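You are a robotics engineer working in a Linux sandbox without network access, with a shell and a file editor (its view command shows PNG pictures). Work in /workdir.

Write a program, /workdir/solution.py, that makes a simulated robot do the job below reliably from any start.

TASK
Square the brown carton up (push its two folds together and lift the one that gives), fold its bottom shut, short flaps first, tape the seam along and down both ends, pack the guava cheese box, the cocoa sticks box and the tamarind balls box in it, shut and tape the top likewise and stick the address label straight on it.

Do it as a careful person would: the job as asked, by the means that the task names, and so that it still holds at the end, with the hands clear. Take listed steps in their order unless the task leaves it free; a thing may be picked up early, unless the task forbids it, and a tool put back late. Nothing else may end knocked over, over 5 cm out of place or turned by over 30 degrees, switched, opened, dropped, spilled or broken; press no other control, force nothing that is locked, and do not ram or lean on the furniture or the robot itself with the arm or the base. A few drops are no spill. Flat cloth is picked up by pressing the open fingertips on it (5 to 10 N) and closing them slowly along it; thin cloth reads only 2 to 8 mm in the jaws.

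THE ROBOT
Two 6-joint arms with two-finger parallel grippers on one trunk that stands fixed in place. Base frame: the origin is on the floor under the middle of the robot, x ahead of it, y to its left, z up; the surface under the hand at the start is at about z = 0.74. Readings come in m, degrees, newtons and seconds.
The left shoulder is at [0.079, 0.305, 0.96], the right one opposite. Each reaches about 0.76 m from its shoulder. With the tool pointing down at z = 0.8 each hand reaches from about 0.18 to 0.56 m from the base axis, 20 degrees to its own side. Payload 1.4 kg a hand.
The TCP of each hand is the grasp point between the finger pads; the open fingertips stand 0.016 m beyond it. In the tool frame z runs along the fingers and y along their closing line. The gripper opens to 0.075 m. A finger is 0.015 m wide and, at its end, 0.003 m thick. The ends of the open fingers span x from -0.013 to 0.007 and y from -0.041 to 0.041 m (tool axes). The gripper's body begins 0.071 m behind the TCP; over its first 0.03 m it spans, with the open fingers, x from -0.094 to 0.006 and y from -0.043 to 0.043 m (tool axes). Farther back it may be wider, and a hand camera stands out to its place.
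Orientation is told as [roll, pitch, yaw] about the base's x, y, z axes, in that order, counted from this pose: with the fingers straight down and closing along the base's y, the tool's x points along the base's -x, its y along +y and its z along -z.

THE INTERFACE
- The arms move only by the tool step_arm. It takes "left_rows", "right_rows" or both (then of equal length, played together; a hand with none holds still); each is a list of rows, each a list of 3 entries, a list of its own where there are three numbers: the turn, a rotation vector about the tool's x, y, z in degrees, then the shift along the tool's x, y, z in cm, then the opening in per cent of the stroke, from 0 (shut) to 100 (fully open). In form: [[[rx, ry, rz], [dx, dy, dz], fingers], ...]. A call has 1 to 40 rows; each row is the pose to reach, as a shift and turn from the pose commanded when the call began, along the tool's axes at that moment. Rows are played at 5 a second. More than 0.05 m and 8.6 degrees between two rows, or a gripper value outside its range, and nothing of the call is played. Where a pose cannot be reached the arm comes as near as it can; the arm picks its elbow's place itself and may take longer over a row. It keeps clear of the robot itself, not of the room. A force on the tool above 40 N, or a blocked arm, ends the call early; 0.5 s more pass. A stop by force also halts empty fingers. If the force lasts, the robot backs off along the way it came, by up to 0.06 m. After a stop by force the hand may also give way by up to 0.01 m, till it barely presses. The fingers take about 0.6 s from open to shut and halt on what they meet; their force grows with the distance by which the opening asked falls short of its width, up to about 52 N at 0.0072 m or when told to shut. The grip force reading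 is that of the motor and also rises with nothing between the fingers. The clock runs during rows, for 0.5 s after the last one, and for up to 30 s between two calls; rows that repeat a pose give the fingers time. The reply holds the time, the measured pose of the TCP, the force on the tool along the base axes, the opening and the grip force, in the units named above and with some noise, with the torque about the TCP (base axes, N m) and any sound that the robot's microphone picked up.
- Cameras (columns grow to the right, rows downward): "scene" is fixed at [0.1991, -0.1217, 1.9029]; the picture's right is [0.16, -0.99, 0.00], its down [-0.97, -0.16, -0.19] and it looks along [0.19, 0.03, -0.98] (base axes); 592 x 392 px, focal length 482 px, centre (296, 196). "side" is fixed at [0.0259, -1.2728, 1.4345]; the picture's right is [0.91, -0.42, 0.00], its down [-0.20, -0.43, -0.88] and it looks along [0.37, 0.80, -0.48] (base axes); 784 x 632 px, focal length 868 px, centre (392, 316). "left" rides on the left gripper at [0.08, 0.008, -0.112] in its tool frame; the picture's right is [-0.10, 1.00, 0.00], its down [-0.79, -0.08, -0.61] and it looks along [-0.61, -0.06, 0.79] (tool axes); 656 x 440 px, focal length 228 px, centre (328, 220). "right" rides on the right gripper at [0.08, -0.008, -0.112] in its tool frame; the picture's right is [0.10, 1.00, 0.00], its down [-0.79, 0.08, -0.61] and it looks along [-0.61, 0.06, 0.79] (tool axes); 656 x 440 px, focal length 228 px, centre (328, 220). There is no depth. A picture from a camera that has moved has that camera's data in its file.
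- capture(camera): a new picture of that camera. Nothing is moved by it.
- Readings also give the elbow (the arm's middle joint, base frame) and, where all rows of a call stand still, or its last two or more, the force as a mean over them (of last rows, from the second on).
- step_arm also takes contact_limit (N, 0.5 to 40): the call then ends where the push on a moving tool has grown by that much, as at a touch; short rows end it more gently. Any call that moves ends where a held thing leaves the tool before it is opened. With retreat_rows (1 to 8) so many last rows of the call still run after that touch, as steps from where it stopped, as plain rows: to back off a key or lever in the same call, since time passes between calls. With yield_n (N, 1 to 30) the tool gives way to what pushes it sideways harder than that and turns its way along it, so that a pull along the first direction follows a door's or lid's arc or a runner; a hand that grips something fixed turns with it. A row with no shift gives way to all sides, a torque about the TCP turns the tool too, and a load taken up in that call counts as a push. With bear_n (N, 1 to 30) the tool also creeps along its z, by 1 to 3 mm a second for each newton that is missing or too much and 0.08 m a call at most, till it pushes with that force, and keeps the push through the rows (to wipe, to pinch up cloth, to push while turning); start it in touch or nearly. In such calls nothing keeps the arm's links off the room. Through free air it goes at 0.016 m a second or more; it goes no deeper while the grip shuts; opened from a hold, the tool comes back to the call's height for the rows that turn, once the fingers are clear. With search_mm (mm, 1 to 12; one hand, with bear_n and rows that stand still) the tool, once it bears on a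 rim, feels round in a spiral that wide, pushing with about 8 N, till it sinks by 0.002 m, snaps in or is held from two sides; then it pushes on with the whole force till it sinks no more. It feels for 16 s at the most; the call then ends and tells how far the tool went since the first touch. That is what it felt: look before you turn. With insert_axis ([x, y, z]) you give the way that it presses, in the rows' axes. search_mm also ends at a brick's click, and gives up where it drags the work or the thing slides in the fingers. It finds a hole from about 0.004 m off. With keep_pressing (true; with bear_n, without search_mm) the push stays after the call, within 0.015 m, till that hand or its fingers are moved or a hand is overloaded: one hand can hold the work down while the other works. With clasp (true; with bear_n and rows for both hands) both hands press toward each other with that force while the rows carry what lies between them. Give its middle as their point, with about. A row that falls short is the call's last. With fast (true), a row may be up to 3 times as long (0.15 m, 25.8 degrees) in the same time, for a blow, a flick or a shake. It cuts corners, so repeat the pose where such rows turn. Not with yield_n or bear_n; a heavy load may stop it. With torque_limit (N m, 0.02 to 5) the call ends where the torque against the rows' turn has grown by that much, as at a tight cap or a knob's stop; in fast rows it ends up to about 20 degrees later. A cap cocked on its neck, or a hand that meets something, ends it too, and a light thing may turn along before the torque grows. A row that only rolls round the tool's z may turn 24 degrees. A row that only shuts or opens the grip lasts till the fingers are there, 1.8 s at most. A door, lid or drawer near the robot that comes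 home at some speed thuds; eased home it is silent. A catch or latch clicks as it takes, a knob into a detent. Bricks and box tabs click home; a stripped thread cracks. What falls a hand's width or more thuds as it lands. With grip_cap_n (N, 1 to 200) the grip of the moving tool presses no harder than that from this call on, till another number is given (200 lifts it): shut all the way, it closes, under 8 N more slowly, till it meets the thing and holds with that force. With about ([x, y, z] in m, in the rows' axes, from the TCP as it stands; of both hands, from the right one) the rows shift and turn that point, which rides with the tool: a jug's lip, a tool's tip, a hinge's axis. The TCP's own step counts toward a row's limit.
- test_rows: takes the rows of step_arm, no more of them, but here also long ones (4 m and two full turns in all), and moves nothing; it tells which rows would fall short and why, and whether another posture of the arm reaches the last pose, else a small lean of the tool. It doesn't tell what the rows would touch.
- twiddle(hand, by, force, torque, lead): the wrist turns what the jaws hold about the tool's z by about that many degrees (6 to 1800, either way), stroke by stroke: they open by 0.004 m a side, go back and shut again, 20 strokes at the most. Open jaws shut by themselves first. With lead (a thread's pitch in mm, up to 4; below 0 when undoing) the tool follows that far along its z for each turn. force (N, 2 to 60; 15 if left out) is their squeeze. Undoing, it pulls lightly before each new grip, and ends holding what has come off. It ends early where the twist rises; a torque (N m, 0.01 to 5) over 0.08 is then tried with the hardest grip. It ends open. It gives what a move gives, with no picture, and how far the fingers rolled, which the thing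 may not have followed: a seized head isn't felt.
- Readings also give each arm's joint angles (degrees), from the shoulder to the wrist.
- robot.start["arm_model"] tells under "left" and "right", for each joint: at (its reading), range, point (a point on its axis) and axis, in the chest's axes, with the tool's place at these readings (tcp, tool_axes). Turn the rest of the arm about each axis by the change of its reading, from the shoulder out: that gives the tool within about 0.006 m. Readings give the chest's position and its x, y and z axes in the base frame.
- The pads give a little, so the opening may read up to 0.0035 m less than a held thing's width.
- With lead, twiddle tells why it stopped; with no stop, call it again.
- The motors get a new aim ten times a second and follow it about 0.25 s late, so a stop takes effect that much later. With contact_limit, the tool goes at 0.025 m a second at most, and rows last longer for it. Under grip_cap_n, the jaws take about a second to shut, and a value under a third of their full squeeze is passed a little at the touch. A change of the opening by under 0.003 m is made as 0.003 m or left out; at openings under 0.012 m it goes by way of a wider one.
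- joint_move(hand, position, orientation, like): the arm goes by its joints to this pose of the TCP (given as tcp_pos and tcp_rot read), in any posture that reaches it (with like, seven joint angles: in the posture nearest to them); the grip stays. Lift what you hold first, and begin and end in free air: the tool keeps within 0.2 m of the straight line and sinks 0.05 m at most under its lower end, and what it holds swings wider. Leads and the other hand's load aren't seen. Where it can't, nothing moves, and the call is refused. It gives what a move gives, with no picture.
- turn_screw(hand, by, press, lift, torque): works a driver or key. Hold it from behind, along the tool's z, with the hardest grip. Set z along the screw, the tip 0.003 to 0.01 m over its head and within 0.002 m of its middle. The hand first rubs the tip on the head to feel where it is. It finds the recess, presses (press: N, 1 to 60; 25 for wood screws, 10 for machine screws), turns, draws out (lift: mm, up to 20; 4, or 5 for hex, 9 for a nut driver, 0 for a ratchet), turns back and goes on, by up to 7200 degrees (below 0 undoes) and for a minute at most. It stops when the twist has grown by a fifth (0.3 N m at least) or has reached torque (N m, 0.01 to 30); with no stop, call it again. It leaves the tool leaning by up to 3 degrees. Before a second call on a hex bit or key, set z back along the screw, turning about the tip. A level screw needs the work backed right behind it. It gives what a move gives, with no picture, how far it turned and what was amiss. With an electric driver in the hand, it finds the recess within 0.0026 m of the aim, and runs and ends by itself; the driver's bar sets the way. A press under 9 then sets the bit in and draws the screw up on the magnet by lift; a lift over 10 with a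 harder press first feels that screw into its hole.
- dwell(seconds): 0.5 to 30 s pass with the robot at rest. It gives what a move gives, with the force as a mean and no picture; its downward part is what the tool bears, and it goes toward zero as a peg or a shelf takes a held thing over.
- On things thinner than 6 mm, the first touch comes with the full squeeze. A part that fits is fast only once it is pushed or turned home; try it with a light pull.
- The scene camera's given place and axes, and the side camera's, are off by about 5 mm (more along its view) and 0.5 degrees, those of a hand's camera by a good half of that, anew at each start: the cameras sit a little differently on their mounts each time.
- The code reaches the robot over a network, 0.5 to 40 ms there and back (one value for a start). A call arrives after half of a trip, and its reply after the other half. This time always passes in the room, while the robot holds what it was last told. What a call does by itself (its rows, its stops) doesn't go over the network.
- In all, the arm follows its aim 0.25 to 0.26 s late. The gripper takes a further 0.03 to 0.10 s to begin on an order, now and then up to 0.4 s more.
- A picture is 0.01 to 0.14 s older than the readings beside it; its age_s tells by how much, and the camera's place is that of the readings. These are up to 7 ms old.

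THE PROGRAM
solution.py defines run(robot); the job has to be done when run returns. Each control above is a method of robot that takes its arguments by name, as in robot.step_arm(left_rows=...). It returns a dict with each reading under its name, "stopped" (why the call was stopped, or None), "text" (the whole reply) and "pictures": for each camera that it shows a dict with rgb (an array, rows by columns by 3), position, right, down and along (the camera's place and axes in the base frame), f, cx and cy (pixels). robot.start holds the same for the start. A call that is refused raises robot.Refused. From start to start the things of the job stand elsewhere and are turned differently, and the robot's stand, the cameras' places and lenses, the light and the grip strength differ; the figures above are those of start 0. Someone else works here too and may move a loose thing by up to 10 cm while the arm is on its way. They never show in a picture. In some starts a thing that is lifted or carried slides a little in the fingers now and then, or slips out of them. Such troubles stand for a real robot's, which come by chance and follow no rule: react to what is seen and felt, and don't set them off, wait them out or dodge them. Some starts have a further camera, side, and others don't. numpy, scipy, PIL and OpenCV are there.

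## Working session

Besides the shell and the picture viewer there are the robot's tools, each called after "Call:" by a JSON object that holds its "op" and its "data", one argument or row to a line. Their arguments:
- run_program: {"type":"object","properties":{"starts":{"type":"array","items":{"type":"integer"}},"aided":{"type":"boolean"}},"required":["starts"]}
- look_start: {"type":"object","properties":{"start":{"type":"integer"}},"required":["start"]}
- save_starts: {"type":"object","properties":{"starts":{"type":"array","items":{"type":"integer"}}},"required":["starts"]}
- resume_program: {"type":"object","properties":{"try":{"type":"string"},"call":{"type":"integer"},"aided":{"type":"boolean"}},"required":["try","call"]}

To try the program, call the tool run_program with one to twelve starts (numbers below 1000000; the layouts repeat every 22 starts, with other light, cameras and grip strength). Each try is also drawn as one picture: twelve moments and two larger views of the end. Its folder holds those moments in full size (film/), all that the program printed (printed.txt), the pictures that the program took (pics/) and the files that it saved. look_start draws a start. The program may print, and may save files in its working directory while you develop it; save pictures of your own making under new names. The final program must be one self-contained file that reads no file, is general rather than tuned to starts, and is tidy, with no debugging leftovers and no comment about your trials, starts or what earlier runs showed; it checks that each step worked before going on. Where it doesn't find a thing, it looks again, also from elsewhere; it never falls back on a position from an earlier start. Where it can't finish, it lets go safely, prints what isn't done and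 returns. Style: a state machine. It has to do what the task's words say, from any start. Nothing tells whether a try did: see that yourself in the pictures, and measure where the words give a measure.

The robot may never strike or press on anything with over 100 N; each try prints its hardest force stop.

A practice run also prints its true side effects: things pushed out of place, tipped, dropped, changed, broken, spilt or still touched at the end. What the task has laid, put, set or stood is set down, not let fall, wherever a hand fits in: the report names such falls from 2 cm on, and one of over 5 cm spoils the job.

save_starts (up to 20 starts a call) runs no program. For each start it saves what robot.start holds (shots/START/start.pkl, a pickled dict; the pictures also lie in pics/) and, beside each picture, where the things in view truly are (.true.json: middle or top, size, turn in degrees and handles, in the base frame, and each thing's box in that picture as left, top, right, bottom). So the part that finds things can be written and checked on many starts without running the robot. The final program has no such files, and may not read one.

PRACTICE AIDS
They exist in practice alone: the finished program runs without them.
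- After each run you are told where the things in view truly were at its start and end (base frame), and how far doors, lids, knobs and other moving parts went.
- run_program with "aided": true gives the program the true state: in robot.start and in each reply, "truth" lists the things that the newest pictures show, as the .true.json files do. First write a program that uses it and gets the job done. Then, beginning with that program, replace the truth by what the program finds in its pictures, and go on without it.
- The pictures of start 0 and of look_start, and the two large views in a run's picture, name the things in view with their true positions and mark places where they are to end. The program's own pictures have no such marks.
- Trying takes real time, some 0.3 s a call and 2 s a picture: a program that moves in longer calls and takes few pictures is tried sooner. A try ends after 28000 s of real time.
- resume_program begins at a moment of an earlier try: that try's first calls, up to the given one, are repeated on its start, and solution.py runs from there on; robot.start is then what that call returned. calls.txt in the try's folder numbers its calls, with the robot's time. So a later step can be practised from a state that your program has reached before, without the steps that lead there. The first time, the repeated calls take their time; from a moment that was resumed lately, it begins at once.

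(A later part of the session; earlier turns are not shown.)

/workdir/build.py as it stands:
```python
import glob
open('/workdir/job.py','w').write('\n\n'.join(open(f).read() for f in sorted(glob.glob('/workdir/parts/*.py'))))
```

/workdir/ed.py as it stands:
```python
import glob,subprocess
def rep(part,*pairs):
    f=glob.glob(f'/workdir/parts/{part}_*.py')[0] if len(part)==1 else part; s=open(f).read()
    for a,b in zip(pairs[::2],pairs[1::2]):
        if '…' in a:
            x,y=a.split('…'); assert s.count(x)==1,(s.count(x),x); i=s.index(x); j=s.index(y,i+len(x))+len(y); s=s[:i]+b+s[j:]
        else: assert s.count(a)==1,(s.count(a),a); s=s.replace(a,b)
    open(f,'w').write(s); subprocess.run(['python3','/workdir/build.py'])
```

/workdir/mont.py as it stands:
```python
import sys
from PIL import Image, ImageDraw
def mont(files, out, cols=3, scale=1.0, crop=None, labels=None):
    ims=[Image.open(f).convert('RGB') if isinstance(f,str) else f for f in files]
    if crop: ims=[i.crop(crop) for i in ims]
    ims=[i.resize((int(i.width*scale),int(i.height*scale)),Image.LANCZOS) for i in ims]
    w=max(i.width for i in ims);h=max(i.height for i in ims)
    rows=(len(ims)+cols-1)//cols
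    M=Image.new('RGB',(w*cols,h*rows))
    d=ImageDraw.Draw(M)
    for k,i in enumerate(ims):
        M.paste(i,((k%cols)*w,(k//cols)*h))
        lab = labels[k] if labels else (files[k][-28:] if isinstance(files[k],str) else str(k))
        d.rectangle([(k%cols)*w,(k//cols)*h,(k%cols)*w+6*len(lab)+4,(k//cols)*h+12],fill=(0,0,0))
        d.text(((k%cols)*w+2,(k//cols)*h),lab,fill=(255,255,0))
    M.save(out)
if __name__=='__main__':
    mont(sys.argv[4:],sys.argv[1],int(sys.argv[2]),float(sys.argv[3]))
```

Call:
{"op": "resume_program", "data": {
  "try": "064_start0",
  "call": 120,
  "aided": true
}}

```text
start 0: the program ran to its end; ended at 203 s after 22 calls; force stops 1, the hardest at 42 N; side effects: parcel right is still touched; parcel back is still touched; parcel left is still touched; picture: runs/065_start0/film.png
truly, at the start (base frame, m): brown carton middle [0.417, -0.239, 0.742], turned -63.0 degrees; guava cheese box middle [0.467, -0.025, 0.756], turned -93.0 degrees; brown carton inside top [0.377, -0.259, 0.813], turned -63.0 degrees; cocoa sticks box middle [0.634, -0.162, 0.758], turned -8.0 degrees; tamarind balls box middle [0.324, -0.055, 0.759], turned 12.0 degrees; address label middle [0.603, 0.012, 0.815], turned -104.0 degrees; brown carton left bottom flap middle [0.327, -0.245, 0.748], turned to 0.0 degrees (shut 90.0, open 0.0); brown carton front bottom flap middle [0.34, -0.278, 0.742], turned to 0.0 degrees (shut 90.0, open 0.0); brown carton left wall middle [0.401, -0.207, 0.748], turned to 2.0 degrees (shut 90.0, open 0.0); brown carton back bottom flap middle [0.405, -0.403, 0.751], turned to 0.0 degrees (shut 90.0, open 0.0); brown carton right bottom flap middle [0.424, -0.432, 0.744], turned to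 -0.0 degrees (shut 90.0, open 0.0); brown carton back wall middle [0.481, -0.363, 0.751], turned to 178.0 degrees (shut 90.0, open 0.0); brown carton left top flap middle [0.474, -0.17, 0.748], turned to 0.0 degrees (shut 90.0, open 0.0); brown carton front top flap middle [0.493, -0.199, 0.742], turned to 0.0 degrees (shut 90.0, open 0.0); brown carton back top flap middle [0.558, -0.323, 0.751], turned to 0.0 degrees (shut 90.0, open 0.0); brown carton right top flap middle [0.571, -0.356, 0.744], turned to -0.0 degrees (shut 90.0, open 0.0)
truly, at the end (base frame, m): brown carton middle [0.38, -0.098, 0.775], turned -89.0 degrees; guava cheese box middle [0.432, 0.126, 0.756], turned -60.0 degrees; brown carton inside top [0.332, -0.078, 0.842], turned -89.0 degrees; cocoa sticks box middle [0.634, -0.162, 0.758], turned -8.0 degrees; tamarind balls box middle [0.332, 0.106, 0.759], turned -31.0 degrees; address label middle [0.603, 0.012, 0.815], turned -104.0 degrees; brown carton right wall middle [0.382, -0.265, 0.83], turned to 2.0 degrees (shut 90.0, open 0.0); brown carton left wall middle [0.379, -0.063, 0.771], turned to 2.0 degrees (shut 90.0, open 0.0); brown carton back wall middle [0.381, -0.229, 0.826], turned to 178.0 degrees (shut 90.0, open 0.0); brown carton right bottom flap middle [0.3, -0.267, 0.827], turned to -0.0 degrees (shut 90.0, open 0.0); brown carton right top flap middle [0.464, -0.262, 0.834], turned to -0.0 degrees (shut 90.0, open 0.0); brown carton left top flap middle [0.461, -0.061, 0.774], turned to 0.2 degrees (shut 90.0, open 0.0); brown carton left bottom flap middle [0.296, -0.065, 0.768], turned to -1.1 degrees (shut 90.0, open 0.0); brown carton back bottom flap middle [0.295, -0.232, 0.822], turned to 0.0 degrees (shut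 90.0, open 0.0); brown carton back top flap middle [0.467, -0.227, 0.829], turned to 0.0 degrees (shut 90.0, open 0.0); brown carton front top flap middle [0.466, -0.096, 0.779], turned to 0.0 degrees (shut 90.0, open 0.0)
truly, parts that move: brown carton left bottom flap turns from 90 (shut) to 0 (open) degrees: 0 at the start, -1.1 to 0 on the way, -1.1 at the end; brown carton front bottom flap turns from 90 (shut) to 0 (open) degrees: 0 at the start, 0 to 0.1 on the way, 0.1 at the end; brown carton left wall turns from 90 (shut) to 0 (open) degrees: 2 at the start, 2 to 2 on the way, 2 at the end; brown carton back bottom flap turns from 90 (shut) to 0 (open) degrees: 0 at the start, 0 to 0 on the way, 0 at the end; brown carton right bottom flap turns from 90 (shut) to 0 (open) degrees: -0 at the start, -0 to -0 on the way, -0 at the end; brown carton back wall turns from 90 (shut) to 0 (open) degrees: 178 at the start, 178 to 178 on the way, 178 at the end; brown carton left top flap turns from 90 (shut) to 0 (open) degrees: 0 at the start, 0 to 0.4 on the way, 0.2 at the end; brown carton front top flap turns from 90 (shut) to 0 (open) degrees: 0 at the start, 0 to 0 on the way, 0 at the end
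```

```bash
cd /workdir; ./G | sed 's/botLFRB.* l err/l err/'
```

```text
== runs/065_start0
[120] t=176 square the carton up
  [127] brown  0.99 [ 0.385 -0.182] -90 2 0 0 0 0 0 0 0 0 | mid [ 0.385 -0.186  0.746] yaw -91.0 wall 2 botLFRB 0 0 -0 0 top 0 0 -0 0
  [133] peek (0, 10, 0) mid [ 0.383 -0.184  0.748] yaw -91.0 wall 2 l err [-3. -6.  1.] F [-3. 19.  3.] r err [-3.  6. -4.] F [  2. -22.   6.]
  [136] peek (20, 10, 0) mid [ 0.383 -0.182  0.764] yaw -91.0 wall 2 l err [-3. -5.  1.] F [-1. 19.  4.] r err [ -0.  -1. -13.] F [  1. -20.   0.]
  [139] peek (65, 6, 3) mid [ 0.386 -0.167  0.797] yaw -89.0 wall 2 l err [-3.  3. -2.] F [ 3. 13. 10.] r err [  5. -42. -30.] F [ -1. -30.   7.]
   [140] stopped in row 6 (right hand): the force on the tool passed its limit at 42 N (the readings are from after the stop); the commanded pose is now the measured one
   TROUBLE: a move was stopped: stopped in row 6 (right hand): the force on the tool passed its limit at 42 N (the readings are from after the stop); the commanded pose is now the measured o
  [142] peek trouble mid [ 0.38  -0.164  0.8  ] yaw -89.0 wall 2 l err [ 0. -2.  1.] F [4. 2. 4.] r err [-0.  2.  0.] F [-5. -2.  2.]
[142] t=203 end
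```

```bash
cd /workdir && python3 - <<'E'
from ed import rep
rep('./R',"'stop':a[3]}","'stop':a[3],'exp':'$EXP'}")
E
EXP=1 ./R 064_start0 120; cat cfg.json
```

```text
/workdir/runs/064_start0/st/120.pkl
{"resume": "/workdir/runs/064_start0/st/120.pkl", "state": "", "stop": "", "exp": "1"}
```

Call:
{"op": "resume_program", "data": {
  "try": "064_start0",
  "call": 120,
  "aided": true
}}

```text
start 0: the program ran to its end; ended at 288 s after 87 calls; force stops 0; side effects: none; picture: runs/066_start0/film.png
truly, at the start (base frame, m): brown carton middle [0.417, -0.239, 0.742], turned -63.0 degrees; guava cheese box middle [0.467, -0.025, 0.756], turned -93.0 degrees; brown carton inside top [0.377, -0.259, 0.813], turned -63.0 degrees; cocoa sticks box middle [0.634, -0.162, 0.758], turned -8.0 degrees; tamarind balls box middle [0.324, -0.055, 0.759], turned 12.0 degrees; address label middle [0.603, 0.012, 0.815], turned -104.0 degrees; brown carton left bottom flap middle [0.327, -0.245, 0.748], turned to 0.0 degrees (shut 90.0, open 0.0); brown carton front bottom flap middle [0.34, -0.278, 0.742], turned to 0.0 degrees (shut 90.0, open 0.0); brown carton left wall middle [0.401, -0.207, 0.748], turned to 2.0 degrees (shut 90.0, open 0.0); brown carton back bottom flap middle [0.405, -0.403, 0.751], turned to 0.0 degrees (shut 90.0, open 0.0); brown carton right bottom flap middle [0.424, -0.432, 0.744], turned to -0.0 degrees (shut 90.0, open 0.0); brown carton back wall middle [0.481, -0.363, 0.751], turned to 178.0 degrees (shut 90.0, open 0.0); brown carton left top flap middle [0.474, -0.17, 0.748], turned to 0.0 degrees (shut 90.0, open 0.0); brown carton front top flap middle [0.493, -0.199, 0.742], turned to 0.0 degrees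 (shut 90.0, open 0.0); brown carton back top flap middle [0.558, -0.323, 0.751], turned to 0.0 degrees (shut 90.0, open 0.0); brown carton right top flap middle [0.571, -0.356, 0.744], turned to -0.0 degrees (shut 90.0, open 0.0)
truly, at the end (base frame, m): brown carton middle [0.388, -0.123, 0.742], turned -93.0 degrees; guava cheese box middle [0.432, 0.126, 0.756], turned -60.0 degrees; brown carton inside top [0.343, -0.121, 0.813], turned -93.0 degrees; cocoa sticks box middle [0.634, -0.162, 0.758], turned -8.0 degrees; tamarind balls box middle [0.332, 0.106, 0.759], turned -31.0 degrees; address label middle [0.603, 0.012, 0.815], turned -104.0 degrees; brown carton left wall middle [0.39, -0.088, 0.748], turned to 2.0 degrees (shut 90.0, open 0.0); brown carton right wall middle [0.379, -0.298, 0.744], turned to 2.0 degrees (shut 90.0, open 0.0); brown carton left bottom flap middle [0.307, -0.084, 0.748], turned to 0.0 degrees (shut 90.0, open 0.0); brown carton left top flap middle [0.472, -0.092, 0.748], turned to 0.3 degrees (shut 90.0, open 0.0); brown carton right top flap middle [0.462, -0.302, 0.744], turned to 0.0 degrees (shut 90.0, open 0.0); brown carton right bottom flap middle [0.297, -0.294, 0.744], turned to 0.1 degrees (shut 90.0, open 0.0); brown carton back wall middle [0.381, -0.263, 0.751], turned to 178.0 degrees (shut 90.0, open 0.0); brown carton front bottom flap middle [0.302, -0.119, 0.742], turned to 0.1 degrees (shut 90.0, open 0.0); brown carton front top flap middle [0.474, -0.128, 0.742], turned to 0.1 degrees (shut 90.0, open 0.0); brown carton back top flap middle [0.467, -0.267, 0.751], turned to -0.0 degrees (shut 90.0, open 0.0)
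truly, parts that move: brown carton left bottom flap turns from 90 (shut) to 0 (open) degrees: 0 at the start, 0 to 0 on the way, 0 at the end; brown carton front bottom flap turns from 90 (shut) to 0 (open) degrees: 0 at the start, 0 to 0.2 on the way, 0.1 at the end; brown carton left wall turns from 90 (shut) to 0 (open) degrees: 2 at the start, 2 to 2 on the way, 2 at the end; brown carton back bottom flap turns from 90 (shut) to 0 (open) degrees: 0 at the start, 0 to 0 on the way, 0 at the end; brown carton right bottom flap turns from 90 (shut) to 0 (open) degrees: -0 at the start, -0 to 0.1 on the way, 0.1 at the end; brown carton back wall turns from 90 (shut) to 0 (open) degrees: 178 at the start, 178 to 178 on the way, 178 at the end; brown carton left top flap turns from 90 (shut) to 0 (open) degrees: 0 at the start, 0 to 0.3 on the way, 0.3 at the end; brown carton front top flap turns from 90 (shut) to 0 (open) degrees: 0 at the start, 0 to 0.1 on the way, 0.1 at the end
```

```bash
cd /workdir; X=brown ./G | sed 's/botLFRB.* l err/l err/'
```

```text
== runs/066_start0
  [132] peek (70, 70, 7, 0) mid [ 0.385 -0.187  0.746] yaw -91.0 wall 2 l err [-1. -6.  2.] F [-0. 13. -2.] r err [-1.  4. -4.] F [  2. -13.   1.]
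  [134] peek (70, 70, 13, 0.004) mid [ 0.383 -0.186  0.747] yaw -90.0 wall 2 l err [-4. -6.  4.] F [ 2. 22. -0.] r err [-1.  5. -8.] F [  1. -23.   0.]
  [136] peek (70, 70, 13, 0.02) mid [ 0.382 -0.186  0.754] yaw -91.0 wall 2 l err [-4. -6.  5.] F [ 2. 20. -2.] r err [ -2.   5. -11.] F [  3. -21.  -2.]
  [138] peek (70, 70, 13, 0.045) mid [ 0.381 -0.187  0.767] yaw -91.0 wall 2 l err [-4. -7.  7.] F [ 2. 21. -5.] r err [ -5.   4. -12.] F [  1. -20.  -1.]
  [149] peek (78, 64, 7, 0) mid [ 0.385 -0.188  0.748] yaw -91.0 wall 2 l err [-0. -5.  3.] F [6. 7. 1.] r err [ 0.  4. -4.] F [-4. -8.  3.]
  [151] peek (78, 64, 13, 0.004) mid [ 0.384 -0.188  0.748] yaw -91.0 wall 2 l err [-4. -5.  5.] F [ 2. 21. -4.] r err [ 0.  6. -8.] F [  4. -23.   3.]
  [153] peek (78, 64, 13, 0.02) mid [ 0.383 -0.189  0.755] yaw -91.0 wall 2 l err [-3. -7.  7.] F [ 2. 20. -4.] r err [ -1.   4. -11.] F [  3. -20.  -2.]
  [155] peek (78, 64, 13, 0.045) mid [ 0.382 -0.189  0.768] yaw -92.0 wall 2 l err [-3. -7.  9.] F [ 1. 20. -4.] r err [ -4.   4. -13.] F [ -0. -20.  -0.]
  [166] peek (64, 78, 7, 0) mid [ 0.385 -0.19   0.746] yaw -92.0 wall 2 l err [-1. -5.  3.] F [ 8.  9. -1.] r err [-3.  5. -2.] F [  4. -12.   1.]
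  [168] peek (64, 78, 13, 0.004) mid [ 0.383 -0.19   0.747] yaw -91.0 wall 2 l err [-6. -6.  4.] F [-4. 23. -3.] r err [-2.  5. -6.] F [  2. -23.  -1.]
  [170] peek (64, 78, 13, 0.02) mid [ 0.382 -0.19   0.754] yaw -91.0 wall 2 l err [-5. -6.  5.] F [ 8. 17. -3.] r err [-2.  5. -9.] F [  0. -21.  -2.]
  [172] peek (64, 78, 13, 0.045) mid [ 0.382 -0.19   0.767] yaw -92.0 wall 2 l err [-4. -7.  6.] F [ 1. 20. -4.] r err [-4.  5. -9.] F [  1. -21.  -2.]
  [183] peek (88, 72, 7, 0) mid [ 0.385 -0.19   0.747] yaw -91.0 wall 2 l err [-3. -4.  4.] F [-5. 16. -0.] r err [-1.  5. -3.] F [ -3. -11.   2.]
  [185] peek (88, 72, 13, 0.004) mid [ 0.382 -0.191  0.749] yaw -91.0 wall 2 l err [-7. -6. 10.] F [10. 14. -1.] r err [-1.  5. -8.] F [  2. -22.  -1.]
  [187] peek (88, 72, 13, 0.02) mid [ 0.382 -0.191  0.756] yaw -91.0 wall 2 l err [-7. -6. 10.] F [ 3. 20. -4.] r err [ -1.   4. -11.] F [  0. -20.  -3.]
  [189] peek (88, 72, 13, 0.045) mid [ 0.382 -0.191  0.769] yaw -91.0 wall 2 l err [-6. -6. 13.] F [ 9. 13. -4.] r err [ -3.   4. -11.] F [ -0. -20.  -1.]
  [200] peek (74, 52, 7, 0) mid [ 0.385 -0.192  0.747] yaw -92.0 wall 2 l err [-1. -5.  3.] F [ 0. 13.  1.] r err [-2.  6. -4.] F [  2. -13.   2.]
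  [202] peek (74, 52, 13, 0.004) mid [ 0.382 -0.192  0.748] yaw -92.0 wall 2 l err [-7. -5.  5.] F [-3. 24. -1.] r err [-3.  8. -9.] F [ -4. -22.   6.]
  [204] peek (74, 52, 13, 0.02) mid [ 0.381 -0.193  0.752] yaw -92.0 wall 2 l err [-7. -6.  7.] F [ 0. 22. -3.] r err [ -2.   5. -16.] F [  0. -21.  -4.]
  [206] peek (74, 52, 13, 0.045) mid [ 0.381 -0.193  0.765] yaw -92.0 wall 2 l err [-7. -7.  8.] F [ 2. 20. -6.] r err [ -3.   5. -15.] F [  3. -22.  -1.]
```

```bash
cd /workdir && for d in runs/019* runs/02[0-4]*; do echo == $d; cut -c1-175 $d/log.txt | head -14; done; ls runs/021*/im/*.png | wc -l; python3 mont.py tmp/a.png 4 0.55 $(ls runs/021*/im/*.png | tail -8)
```

```text
== runs/019_start21
[-46.60819503  54.70863882  74.46254924  50.82881194   0.
 109.39180497]
{'name': 'red tape gun', 'centre': [0.448, -0.587, 0.769], 'size': [0.307, 0.125, 0.058], 'yaw': 24.0, 'tilt': 0, 'foot_top_z': [0.74, 0.798], 'handles': [[0.37, -0.641, 0.769
[4] grip r [0.4198, -0.6192, 0.7651] [0.7, 0.1, -156.3] err [1.4, -0.4, 1.1] 0.8 F [3.2, -3.6, 1.8] o 0.0218 53.0
[6] lift r [0.4168, -0.6222, 0.9312] [0.1, -1.5, -156.2] err [-1.6, -3.4, -2.8] 1.5 F [-8.0, 9.3, -6.8] o 0.0218 53.4
{'name': 'red tape gun', 'centre': [0.445, -0.587, 0.934], 'size': [0.307, 0.125, 0.058], 'yaw': 24.0, 'tilt': 2, 'foot_top_z': [0.899, 0.968], 'handles': [[0.366, -0.641, 0.9
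[8] over r [0.5229, -0.2572, 1.0174] [-82.2, -51.5, 89.8] err [-3.0, 1.8, -23.2] 5.2 F [4.4, 0.2, -5.4] o 0.0218 53.1
{'name': 'red tape gun', 'centre': [0.515, -0.295, 0.994], 'size': [0.307, 0.125, 0.058], 'yaw': -96.0, 'tilt': 83, 'foot_top_z': [0.832, 1.155], 'handles': [[0.518, -0.223, 1
['brown carton', 'guava cheese box', 'inside', 'cocoa sticks box', 'tamarind balls box', 'address label', 'red tape gun', 'left wall', 'leaflet', 'back wall', 'label feeder']
== runs/020_start21
[12] free r [0.5358, -0.2745, 1.0305] [-91.1, -65.1, 96.6] err [0.4, -1.1, 1.8] 0.5 F [-3.1, 0.4, -5.4] o 0.0218 52.9
   roller [ 0.5368 -0.3206  0.8517] [-0.2  0.  -0.  -0.5  0.1  0.1] [0.459, -0.255, 0.742] [('red tape gun', [0.529, -0.304, 0.998], [0.307, 0.125, 0.058])]
{'left': array([0., 0., 0., 0., 0., 0.]), 'right': array([-0.38780072, -0.00550253, -0.7590923 , -4.03537078,  0.52456805,
       -1.59356918])}
[14] above r [0.5378, -0.2744, 0.9603] [-89.8, -65.1, 95.5] err [2.4, -1.0, 1.6] 0.1 F [-0.3, 0.5, -0.7] o 0.0218 52.7
   roller [ 0.5371 -0.3207  0.7816] [-0.2 -0.1 -0.7  0.9  0.2  0.1] [0.459, -0.255, 0.742] [('red tape gun', [0.531, -0.304, 0.928], [0.307, 0.125, 0.058])]
[16] down r [0.5406, -0.2748, 0.9444] [-97.5, -64.2, 102.4] err [5.2, -1.4, 15.7] 3.3 F [1.0, 0.9, 3.8] o 0.0218 53.2
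   roller [ 0.5504 -0.3223  0.7663] [-0.2 -0.1 -0.8 -2.4  0.2 -0.6] [0.459, -0.255, 0.742] [('red tape gun', [0.536, -0.305, 0.913], [0.307, 0.125, 0.058])]
[18] down r [0.542, -0.2749, 0.9431] [-103.8, -62.7, 108.1] err [6.6, -1.5, 29.4] 6.5 F [-3.1, -0.2, 5.8] o 0.0218 52.9
   roller [ 0.5615 -0.3246  0.7663] [-0.2 -0.3 -0.9 -5.1  0.3 -1.5] [0.459, -0.255, 0.742] [('red tape gun', [0.539, -0.305, 0.913], [0.307, 0.125, 0.058])]
[20] draw r [0.5392, -0.2462, 0.9424] [-103.2, -62.3, 107.6] err [6.8, -2.7, 28.7] 6.4 F [-3.9, -1.5, 3.2] o 0.0218 53.5
   roller [ 0.5583 -0.2973  0.766 ] [-0.5 -0.3 -0.8 -5.   0.7 -2.6] [0.459, -0.255, 0.742] [('red tape gun', [0.537, -0.279, 0.912], [0.307, 0.125, 0.058])]
[22] draw r [0.5347, -0.2048, 0.9418] [-103.9, -63.0, 108.5] err [6.3, -1.1, 28.1] 6.4 F [0.9, -1.0, 2.6] o 0.0218 53.4
   roller [ 0.5543 -0.2534  0.7648] [-0.4 -0.  -0.7 -5.7  0.9 -2.6] [0.459, -0.255, 0.742] [('red tape gun', [0.532, -0.238, 0.912], [0.307, 0.125, 0.058])]
== runs/021_start2
[0] t=0.0  box [0.399, -0.11, 0.742] -3.0 0 wall [2.0, None, 178.0] bot LRFB [0.0, None, 0.0, 0.0] top [0.0, -0.0, 0.0, 0.0]
   ! 4 ["stopped in row 5 (left hand): the force on the tool changed by as much as was asked; the commanded pose now lies on the row's line, as far along as th"]
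  probe 0.0063 0.0048 -1.6 1.5
probe left 0.0049 -0.0012
   ! 8 ["stopped in row 6 (right hand): the force on the tool changed by as much as was asked; the commanded pose now lies on the row's line, as far along as t"]
  probe 0.0057 0.0051 -0.4 3.0
probe right 0.0051 0.004
[12] t=14.6  box [0.4, -0.1, 0.742] -3.0 0 wall [2.0, None, 178.0] bot LRFB [0.0, -0.0, -0.1, -0.2] top [0.0, -0.0, 0.0, 0.2]
[12]  l [0.489, 0.0292, 0.7588] [-0.7, -14.1, -92.5] err [-2.2, 4.7, 0.5] 1.2 F [1.0, 0.9, -0.1] o 0.0749 0.0
[12]  r [0.4794, -0.211, 0.7884] [54.0, -1.0, -2.6] err [0.3, -5.1, -2.6] 1.5 F [5.8, -5.9, 0.4] o 0.0749 0.1
[14] t=16.5  box [0.402, -0.098, 0.768] -2.0 13 wall [2.2, None, 177.8] bot LRFB [0.0, -0.0, -0.4, -1.8] top [-0.0, 0.0, 0.5, 0.2]
[14]  l [0.4885, 0.0313, 0.7589] [-0.8, -13.6, -92.5] err [-2.7, 6.8, 0.6] 1.6 F [0.9, 0.1, 0.1] o 0.0749 0.0
[14]  r [0.4805, -0.1972, 0.8406] [53.1, -1.4, -2.4] err [0.8, -3.8, -7.8] 2.4 F [0.4, -2.1, -2.2] o 0.0749 0.1
[16] t=18.6  box [0.404, -0.085, 0.799] 1.0 29 wall [2.0, None, 178.0] bot LRFB [0.0, -0.0, -0.6, -2.0] top [-1.0, -0.2, 1.5, 0.7]
== runs/022_start2
[25] t=27.9  box [0.434, -0.157, 0.811] -53.0 35 wall [4.4, None, 175.6] bot LRFB [0.0, None, -1.6, -0.4] top [-1.4, None, 1.5, 0.3]
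[-0.0119, -0.0077, -0.0172] [179.9, 4.9, -175.0]
[27] t=30.3  box [0.434, -0.157, 0.811] -53.0 35 wall [4.4, None, 175.6] bot LRFB [0.0, None, -1.6, -0.4] top [-1.4, None, 1.5, 0.2]
[30] t=31.9 at 20 box [0.438, -0.16, 0.822] -52.0 34 wall [28.7, None, 151.3] bot LRFB [0.0, None, -1.5, 1.9] top [-1.4, None, 1.3, 0.2]
[30]  l [0.372, -0.0852, 0.8374] [46.5, -31.2, -142.9] err [-16.3, -1.7, -12.9] 3.3 F [2.2, -0.8, 3.1] o 0.0749 0.0
[30]  r [0.4472, -0.2318, 0.933] [57.5, 2.1, -58.5] err [0.4, 10.2, 14.4] 3.6 F [-0.4, -1.1, -6.3] o 0.0027 60.3
   tip [-0.089 -0.011 -0.003] [-0.9  0.7  1.   0.4 -1.7 -0.4] [ 0.6 -0.9 -0.4 -0.4  2.8  2.2]
[31] t=33.5 back box [0.432, -0.163, 0.807] -54.0 33 wall [10.2, None, 169.8] bot LRFB [0.0, None, -1.5, -1.5] top [-1.3, None, 1.4, 0.2]
[34] t=36.1 at 45 box [0.445, -0.177, 0.812] -51.0 36 wall [56.9, None, 123.1] bot LRFB [0.0, -0.5, -1.5, 3.7] top [-1.3, -0.3, 1.4, 0.2]
[34]  l [0.3784, -0.0861, 0.8412] [47.0, -30.8, -142.3] err [-9.9, -2.6, -9.1] 2.3 F [-0.4, 3.1, 1.9] o 0.0749 0.1
[34]  r [0.4499, -0.1912, 0.9644] [57.6, 1.8, -57.4] err [-4.7, 14.0, 9.9] 4.1 F [-0.3, -4.0, -4.0] o 0.0027 59.7
   tip [-0.101 -0.011  0.015] [-0.7  0.8  0.1  0.7 -1.  -0.6] [ 1.  -0.8  0.7 -1.8  3.1  1.5]
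[35] t=38.4 back box [0.433, -0.164, 0.803] -53.0 31 wall [17.8, None, 162.2] bot LRFB [0.0, -0.5, -1.5, -2.8] top [-1.3, -0.3, 1.4, 0.2]
[40] t=43.8 at 80 box [0.489, -0.201, 0.814] -50.0 36 wall [107.7, None, 72.3] bot LRFB [0.0, -0.5, -1.4, 2.2] top [-1.3, -0.3, 1.5, 0.2]
== runs/023_start2
[41] t=47.8 free box [0.436, -0.146, 0.814] -53.0 36 wall [65.9, 65.9, 114.1] bot LRFB [0.0, -0.5, -1.4, 0.8] top [-1.3, None, 1.4, 0.2]
[43] t=51.3 stand box [0.332, -0.148, 0.861] -40.0 90 wall [49.8, 49.8, 130.2] bot LRFB [0.0, -0.5, -1.4, 2.4] top [-1.3, None, 1.4, 0.1]
[43]  l [0.3305, 0.1001, 0.9521] [-0.2, -20.5, -40.1] err [0.5, 0.1, 2.1] 0.6 F [-1.6, 1.7, -1.5] o 0.0749 0.2
[43]  r [0.4244, -0.0845, 0.9565] [1.5, -2.0, -44.3] err [1.6, 2.2, 0.5] 2.6 F [-6.9, -1.7, 6.1] o 0.0027 60.4
[48] t=56.6 let go box [0.332, -0.148, 0.861] -40.0 90 wall [49.8, 49.8, 130.2] bot LRFB [0.0, -0.5, -1.4, 1.3] top [-1.3, -0.3, 1.4, None]
[0.402, -0.135, 0.912] [180.0, 0.0, 139.5]
== runs/024_start2
[46] t=56.3 at 90 box [0.338, -0.213, 0.861] -49.0 90 wall [81.5, 81.5, 98.5] bot LRFB [0.0, -0.5, -1.4, 3.4] top [-1.3, None, 1.4, -2.5]
[ 0.3 -0.9 -0.2  2.1 -0.7  0.5] [ 0.7 -0.7  0.9 -2.7 -1.4 -2.5]
[47] t=59.3 back box [0.323, -0.181, 0.869] -42.0 94 wall [59.7, 59.7, 120.3] bot LRFB [0.0, -0.5, -1.4, 3.5] top [-1.3, None, 1.2, 1.7]
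[-0.1 -0.1 -0.  -0.7  0.  -0.7] [ 0.5 -1.3  1.9 -0.7 -1.8  1.3]
[49] t=62.6 at 115 box [0.334, -0.263, 0.866] -61.0 92 wall [107.4, 107.4, 72.6] bot LRFB [0.0, -0.5, -1.4, 3.8] top [-1.3, None, 1.2, 2.6]
[ 0.3 -0.2  0.1  0.8 -1.1  0.5] [ 0.3 -1.2  1.6 -1.2 -1.9 -2. ]
[50] t=65.3 back box [0.316, -0.192, 0.882] -43.0 100 wall [61.6, 61.6, 118.4] bot LRFB [0.0, -1.4, -1.4, 8.4] top [-1.3, None, 1.2, 5.1]
[ 0.1 -0.2  0.5 -1.5  0.3 -1.1] [ 0.5 -1.2  2.3  0.3 -2.1  1.4]
[52] t=68.2 at 135 box [0.339, -0.293, 0.882] -69.0 99 wall [126.3, 126.3, 53.7] bot LRFB [-3.7, -1.4, -1.4, 10.1] top [-2.2, None, 1.2, 7.5]
[ 0.  -0.3  0.1  0.8 -1.1  0.7] [ 0.2 -1.2  1.7 -1.2 -3.8 -2.1]
[53] t=70.4 back box [0.329, -0.219, 0.883] -42.0 100 wall [72.7, 72.7, 107.3] bot LRFB [-1.4, -1.4, -1.4, 8.8] top [-1.5, None, 1.2, 6.1]
[ 0.1 -0.3 -0.5  0.2  0.4 -0.5] [ 0.4 -1.4  2.8 -0.4 -2.2  1. ]
[55] t=72.8 at 150 box [0.341, -0.303, 0.885] -74.0 100 wall [135.0, 135.0, 45.0] bot LRFB [-6.7, -1.4, -1.4, 12.5] top [-4.5, None, 1.2, 9.3]
[ 0.  -0.5  0.6  2.2 -2.2  1.1] [ 0.1 -0.8  1.3 -1.7 -5.1 -2.5]
9
```

View /workdir/tmp/a.png

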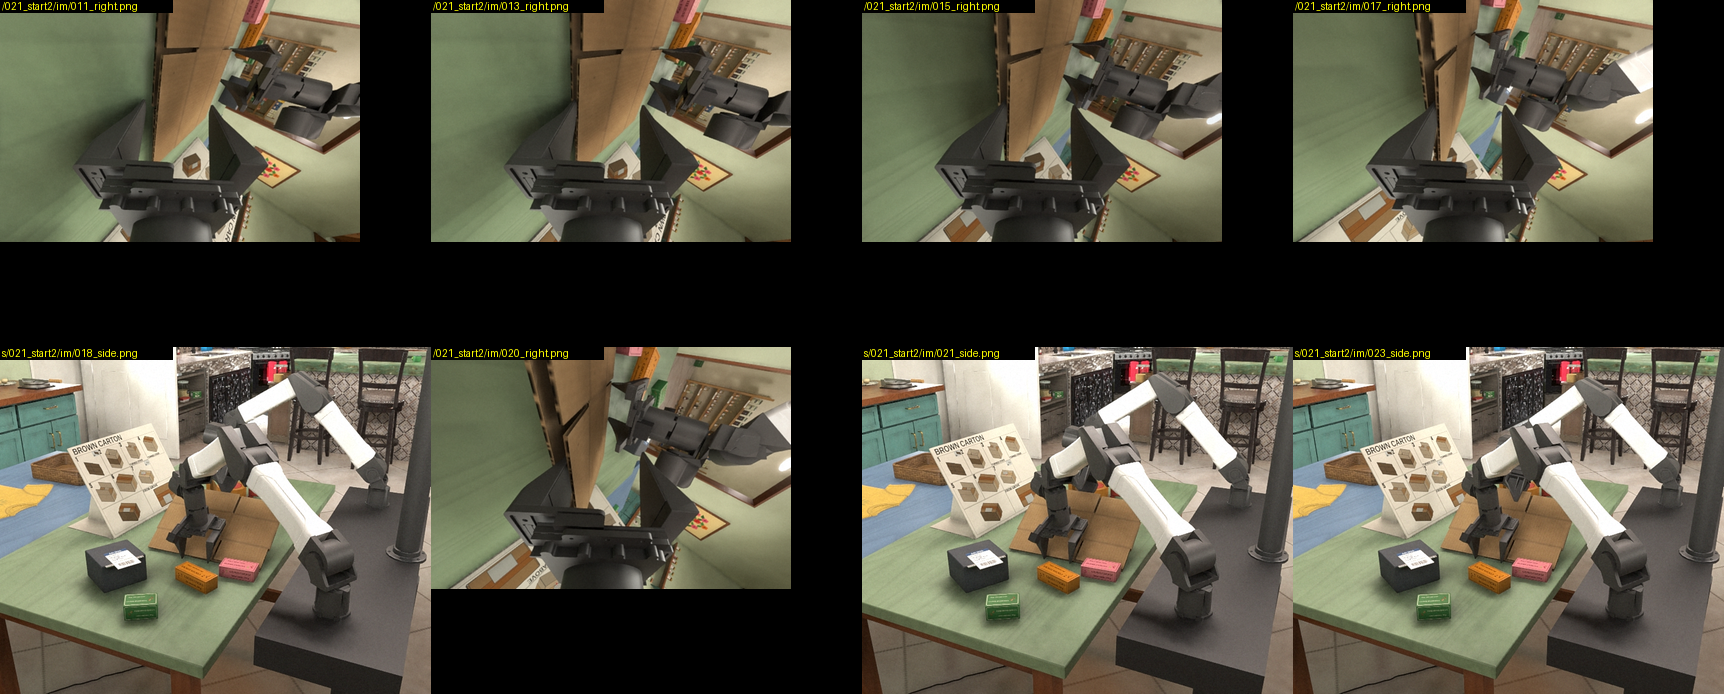

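```bash
cd /workdir && ls && wc -l parts/*.py && cat cfg.json && cat R G M && cat harness.py ed.py build.py
```

```text
G
L
M
R
__pycache__
body.py
build.py
cfg.json
crop.py
dev.py
dry.py
ed.py
exp.py
feas.py
harness.py
job.py
kin.py
lay
layout.py
map.py
mont.py
parts
pics
rig.py
runs
shots
solution.py
start0
tmp
vis.py
  168 parts/a_geometry.py
  147 parts/b_arm.py
  175 parts/c_things.py
  232 parts/d_vision.py
  111 parts/e_world.py
  199 parts/f_rig.py
  149 parts/g_skills.py
  285 parts/h_job.py
 1466 total
{"resume": "/workdir/runs/064_start0/st/120.pkl", "state": "", "stop": "", "exp": "1"}#!/bin/bash
# R try call [state] [stop] : set cfg for a resume
python3 -c "
import json,sys; a=sys.argv[1:]+['','']; json.dump({'resume':f'/workdir/runs/{a[0]}/st/{a[1]}.pkl','state':a[2],'stop':a[3],'exp':'$EXP'},open('/workdir/cfg.json','w'))" "$@"; ls /workdir/runs/$1/st/$2.pkl
#!/bin/bash
# logs of the last run(s)
r=$(ls runs | tail -1 | cut -d_ -f1); for d in runs/${1:-$r}_*; do echo "== $d"; cut -c1-${W:-190} $d/log.txt | grep -v "${X:-zzzz}" | tail -${N:-60}; done
#!/usr/bin/env python3
# M run:n,n,... [run:n,...]  -> packs the harness pictures into tmp/a.png
import sys,glob
from PIL import Image,ImageDraw
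ims=[]
for a in sys.argv[1:]:
    r,ns=a.split(':')
    for n in ns.split(','):
        for f in sorted(glob.glob(f'/workdir/runs/{r.replace("_","_start")}/im/'+(f'{int(n):04d}*.png' if n.isdigit() else f'*{n}.png'))):
            im=Image.open(f); ImageDraw.Draw(im).text((3,3),r+':'+f.split('/')[-1][:-4],fill=(255,255,0)); ims.append(im)
x=y=h=0; P=[]
for im in ims:
    if x+im.width>1800: x=0; y+=h; h=0
    P.append((im,x,y)); x+=im.width; h=max(h,im.height)
out=Image.new('RGB',(max(x+im.width for im,x,_ in P),y+h))
for im,x,y in P: out.paste(im,(x,y))
out.save('/workdir/tmp/a.png')
"""Dev wrapper: runs job.STATES with logging, overlays, pickles and resume."""
import os,sys,glob,pickle,traceback,time,json
from dev import *
CFG=json.load(open('/workdir/cfg.json'))
def log(*a):
    with open('log.txt','a') as f: print(*a,file=f)
class Spy:
    def __init__(s,robot): s.r=robot; s.start=robot.start; s.Refused=robot.Refused; s.n=0; s.t=robot.start['time']; s.truth={}; s.fresh=set()
    def __getattr__(s,name):
        def f(**kw):
            try: r=getattr(s.r,name)(**kw)
            except s.Refused as e: log('   REFUSED',name,e); raise
            s.n+=1; s.t=r.get('time',s.t)
            if name!='capture': s.fresh=set()
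            else:
                for t in r.get('truth') or []: k=t['name'].replace('brown carton ',''); s.truth[k]=t; s.fresh.add(k)
            h=[l for l in r['text'].splitlines() if l.startswith('heard')]
            if r.get('stopped') or h or 'out of reach' in r['text']: log(f'   [{s.n}]',r.get('stopped') or '',*h,*[l[:200] for l in r['text'].splitlines() if 'out of reach' in l])
            return r
        return f
def carton_truth(spy):
    t={k:v for k,v in spy.truth.items() if k in spy.fresh}; g=lambda n:t.get(n,{}).get('now',np.nan); c=t.get('brown carton',{})
    P=[(np.array(t[a]['pivot'])+t[b]['pivot'])/2 for a,b in(('front top flap','back bottom flap'),('back top flap','front bottom flap'),('left top flap','right bottom flap'),('right top flap','left bottom flap')) if a in t and b in t]
    f=lambda l:' '.join(f'{v:.0f}' for v in l)
    return f"mid {np.mean(P,0) if P else None} yaw {c.get('yaw')} wall {f([g('left wall')])} botLFRB {f([g(x+' bottom flap') for x in('left','front','right','back')])} top {f([g(x+' top flap') for x in('left','front','right','back')])}"
def instrument(spy):
    os.makedirs('im',exist_ok=True); os.makedirs('st',exist_ok=True)
    locate=World.locate
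    def loc(w,thing,views,*a,**k):
        before=thing.x.copy()
        if len(views)<=3 and CFG.get('keep',1): pickle.dump((w,thing,views,spy.truth),open(f'im/{spy.n:04d}.pkl','wb'))
        ok=locate(w,thing,views,*a,**k)
        if len(views)>3 and ok: return ok
        tr=''
        if thing is w.carton: tr=carton_truth(spy)
        elif thing in true_xy(spy.truth,w): tr=true_xy(spy.truth,w)[thing]
        ag=agreement(w.evidence(thing,views),thing.pose@inner_points(thing)[None]).mean()
        if len(views)>1 or not ok: log(f'  [{spy.n}] {thing.name[:5]} {"" if ok else "LOST"} {ag:.2f}',thing.x[:2],' '.join(f'{v:.0f}' for v in thing.x[2:]),'|',tr)
        if 1<len(views)<=3: sheet([overlay(v,[thing],at=thing.blocks().mean((0,1)),half=0.22 if thing in(w.carton,w.gun) else 0.12,px=300) for v in views],f'im/{spy.n:04d}.png')
        return ok
    World.locate=loc
    def peek(j,tag='',cams=('side','scene')):
        ims=[]
        for c in cams:
            if c in spy.start['pictures'] or c!='side' or getattr(j,'has_side',0):
                p=spy.capture(camera=c)['pictures'][c]; v=View(p,{'left':j.left,'right':j.right}.get(c) or Mount(),j.rig.arms,{})
                ims.append(overlay(v,[],at=j.carton.middle.p+(0,0,0.03),half=0.24,px=400))
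        sheet(ims,f'im/{spy.n:04d}p.png')
        log(f'  [{spy.n}] peek {tag}',carton_truth(spy),*[f'{a.name[0]} err {((a.pose@TIP-a.goal@TIP)*1e3).round()} F {a.force.round()}' for a in j.rig.arms])
    Job.peek=peek; job.log=log
def run(robot):
    spy=Spy(robot); instrument(spy); k=0
    if robot.start['time']>0:
        j,k,spy.n,spy.truth=pickle.load(open(CFG['resume'],'rb')); j.rig.robot=spy
        k=[n for n,*_ in job.STATES].index(CFG.get('state') or k)
    else: j=Job(spy); j.has_side='side' in robot.start['pictures']
    fails=0; rounds=0
    def save(name):
        j.rig.robot=None; pickle.dump((j,name,spy.n,spy.truth),open(f'st/{spy.n}.pkl','wb')); j.rig.robot=spy
    if CFG.get('exp'):
        import exp
        try: exp.run(j,log,save)
        except Exception: log(traceback.format_exc()[-600:])
        return save('survey the table')
    while k<len(job.STATES):
        name,f,*args=job.STATES[k]; save(name)
        if name==CFG.get('stop'): break
        log(f'[{spy.n}] t={spy.t:.0f} {name}')
        try: f(j,*args); k+=1; rounds=0
        except Moved as e:
            log('   again:',e); rounds+=1
            if rounds>5: break
        except Trouble as e:
            log('   TROUBLE:',e,[f'{t.name}:{t.lineno}' for t in traceback.extract_tb(e.__traceback__)[1:]]); fails+=1; j.peek('trouble')
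            if fails>CFG.get('fails',0): break
            j.recover()
        except Exception: log(traceback.format_exc()); break
        if f is Job.survey: log('   ',errs(spy.truth,j.world))
    save(job.STATES[min(k,len(job.STATES)-1)][0]); log(f'[{spy.n}] t={spy.t:.0f} end')
import glob,subprocess
def rep(part,*pairs):
    f=glob.glob(f'/workdir/parts/{part}_*.py')[0] if len(part)==1 else part; s=open(f).read()
    for a,b in zip(pairs[::2],pairs[1::2]):
        if '…' in a:
            x,y=a.split('…'); assert s.count(x)==1,(s.count(x),x); i=s.index(x); j=s.index(y,i+len(x))+len(y); s=s[:i]+b+s[j:]
        else: assert s.count(a)==1,(s.count(a),a); s=s.replace(a,b)
    open(f,'w').write(s); subprocess.run(['python3','/workdir/build.py'])
import glob
open('/workdir/job.py','w').write('\n\n'.join(open(f).read() for f in sorted(glob.glob('/workdir/parts/*.py'))))
```

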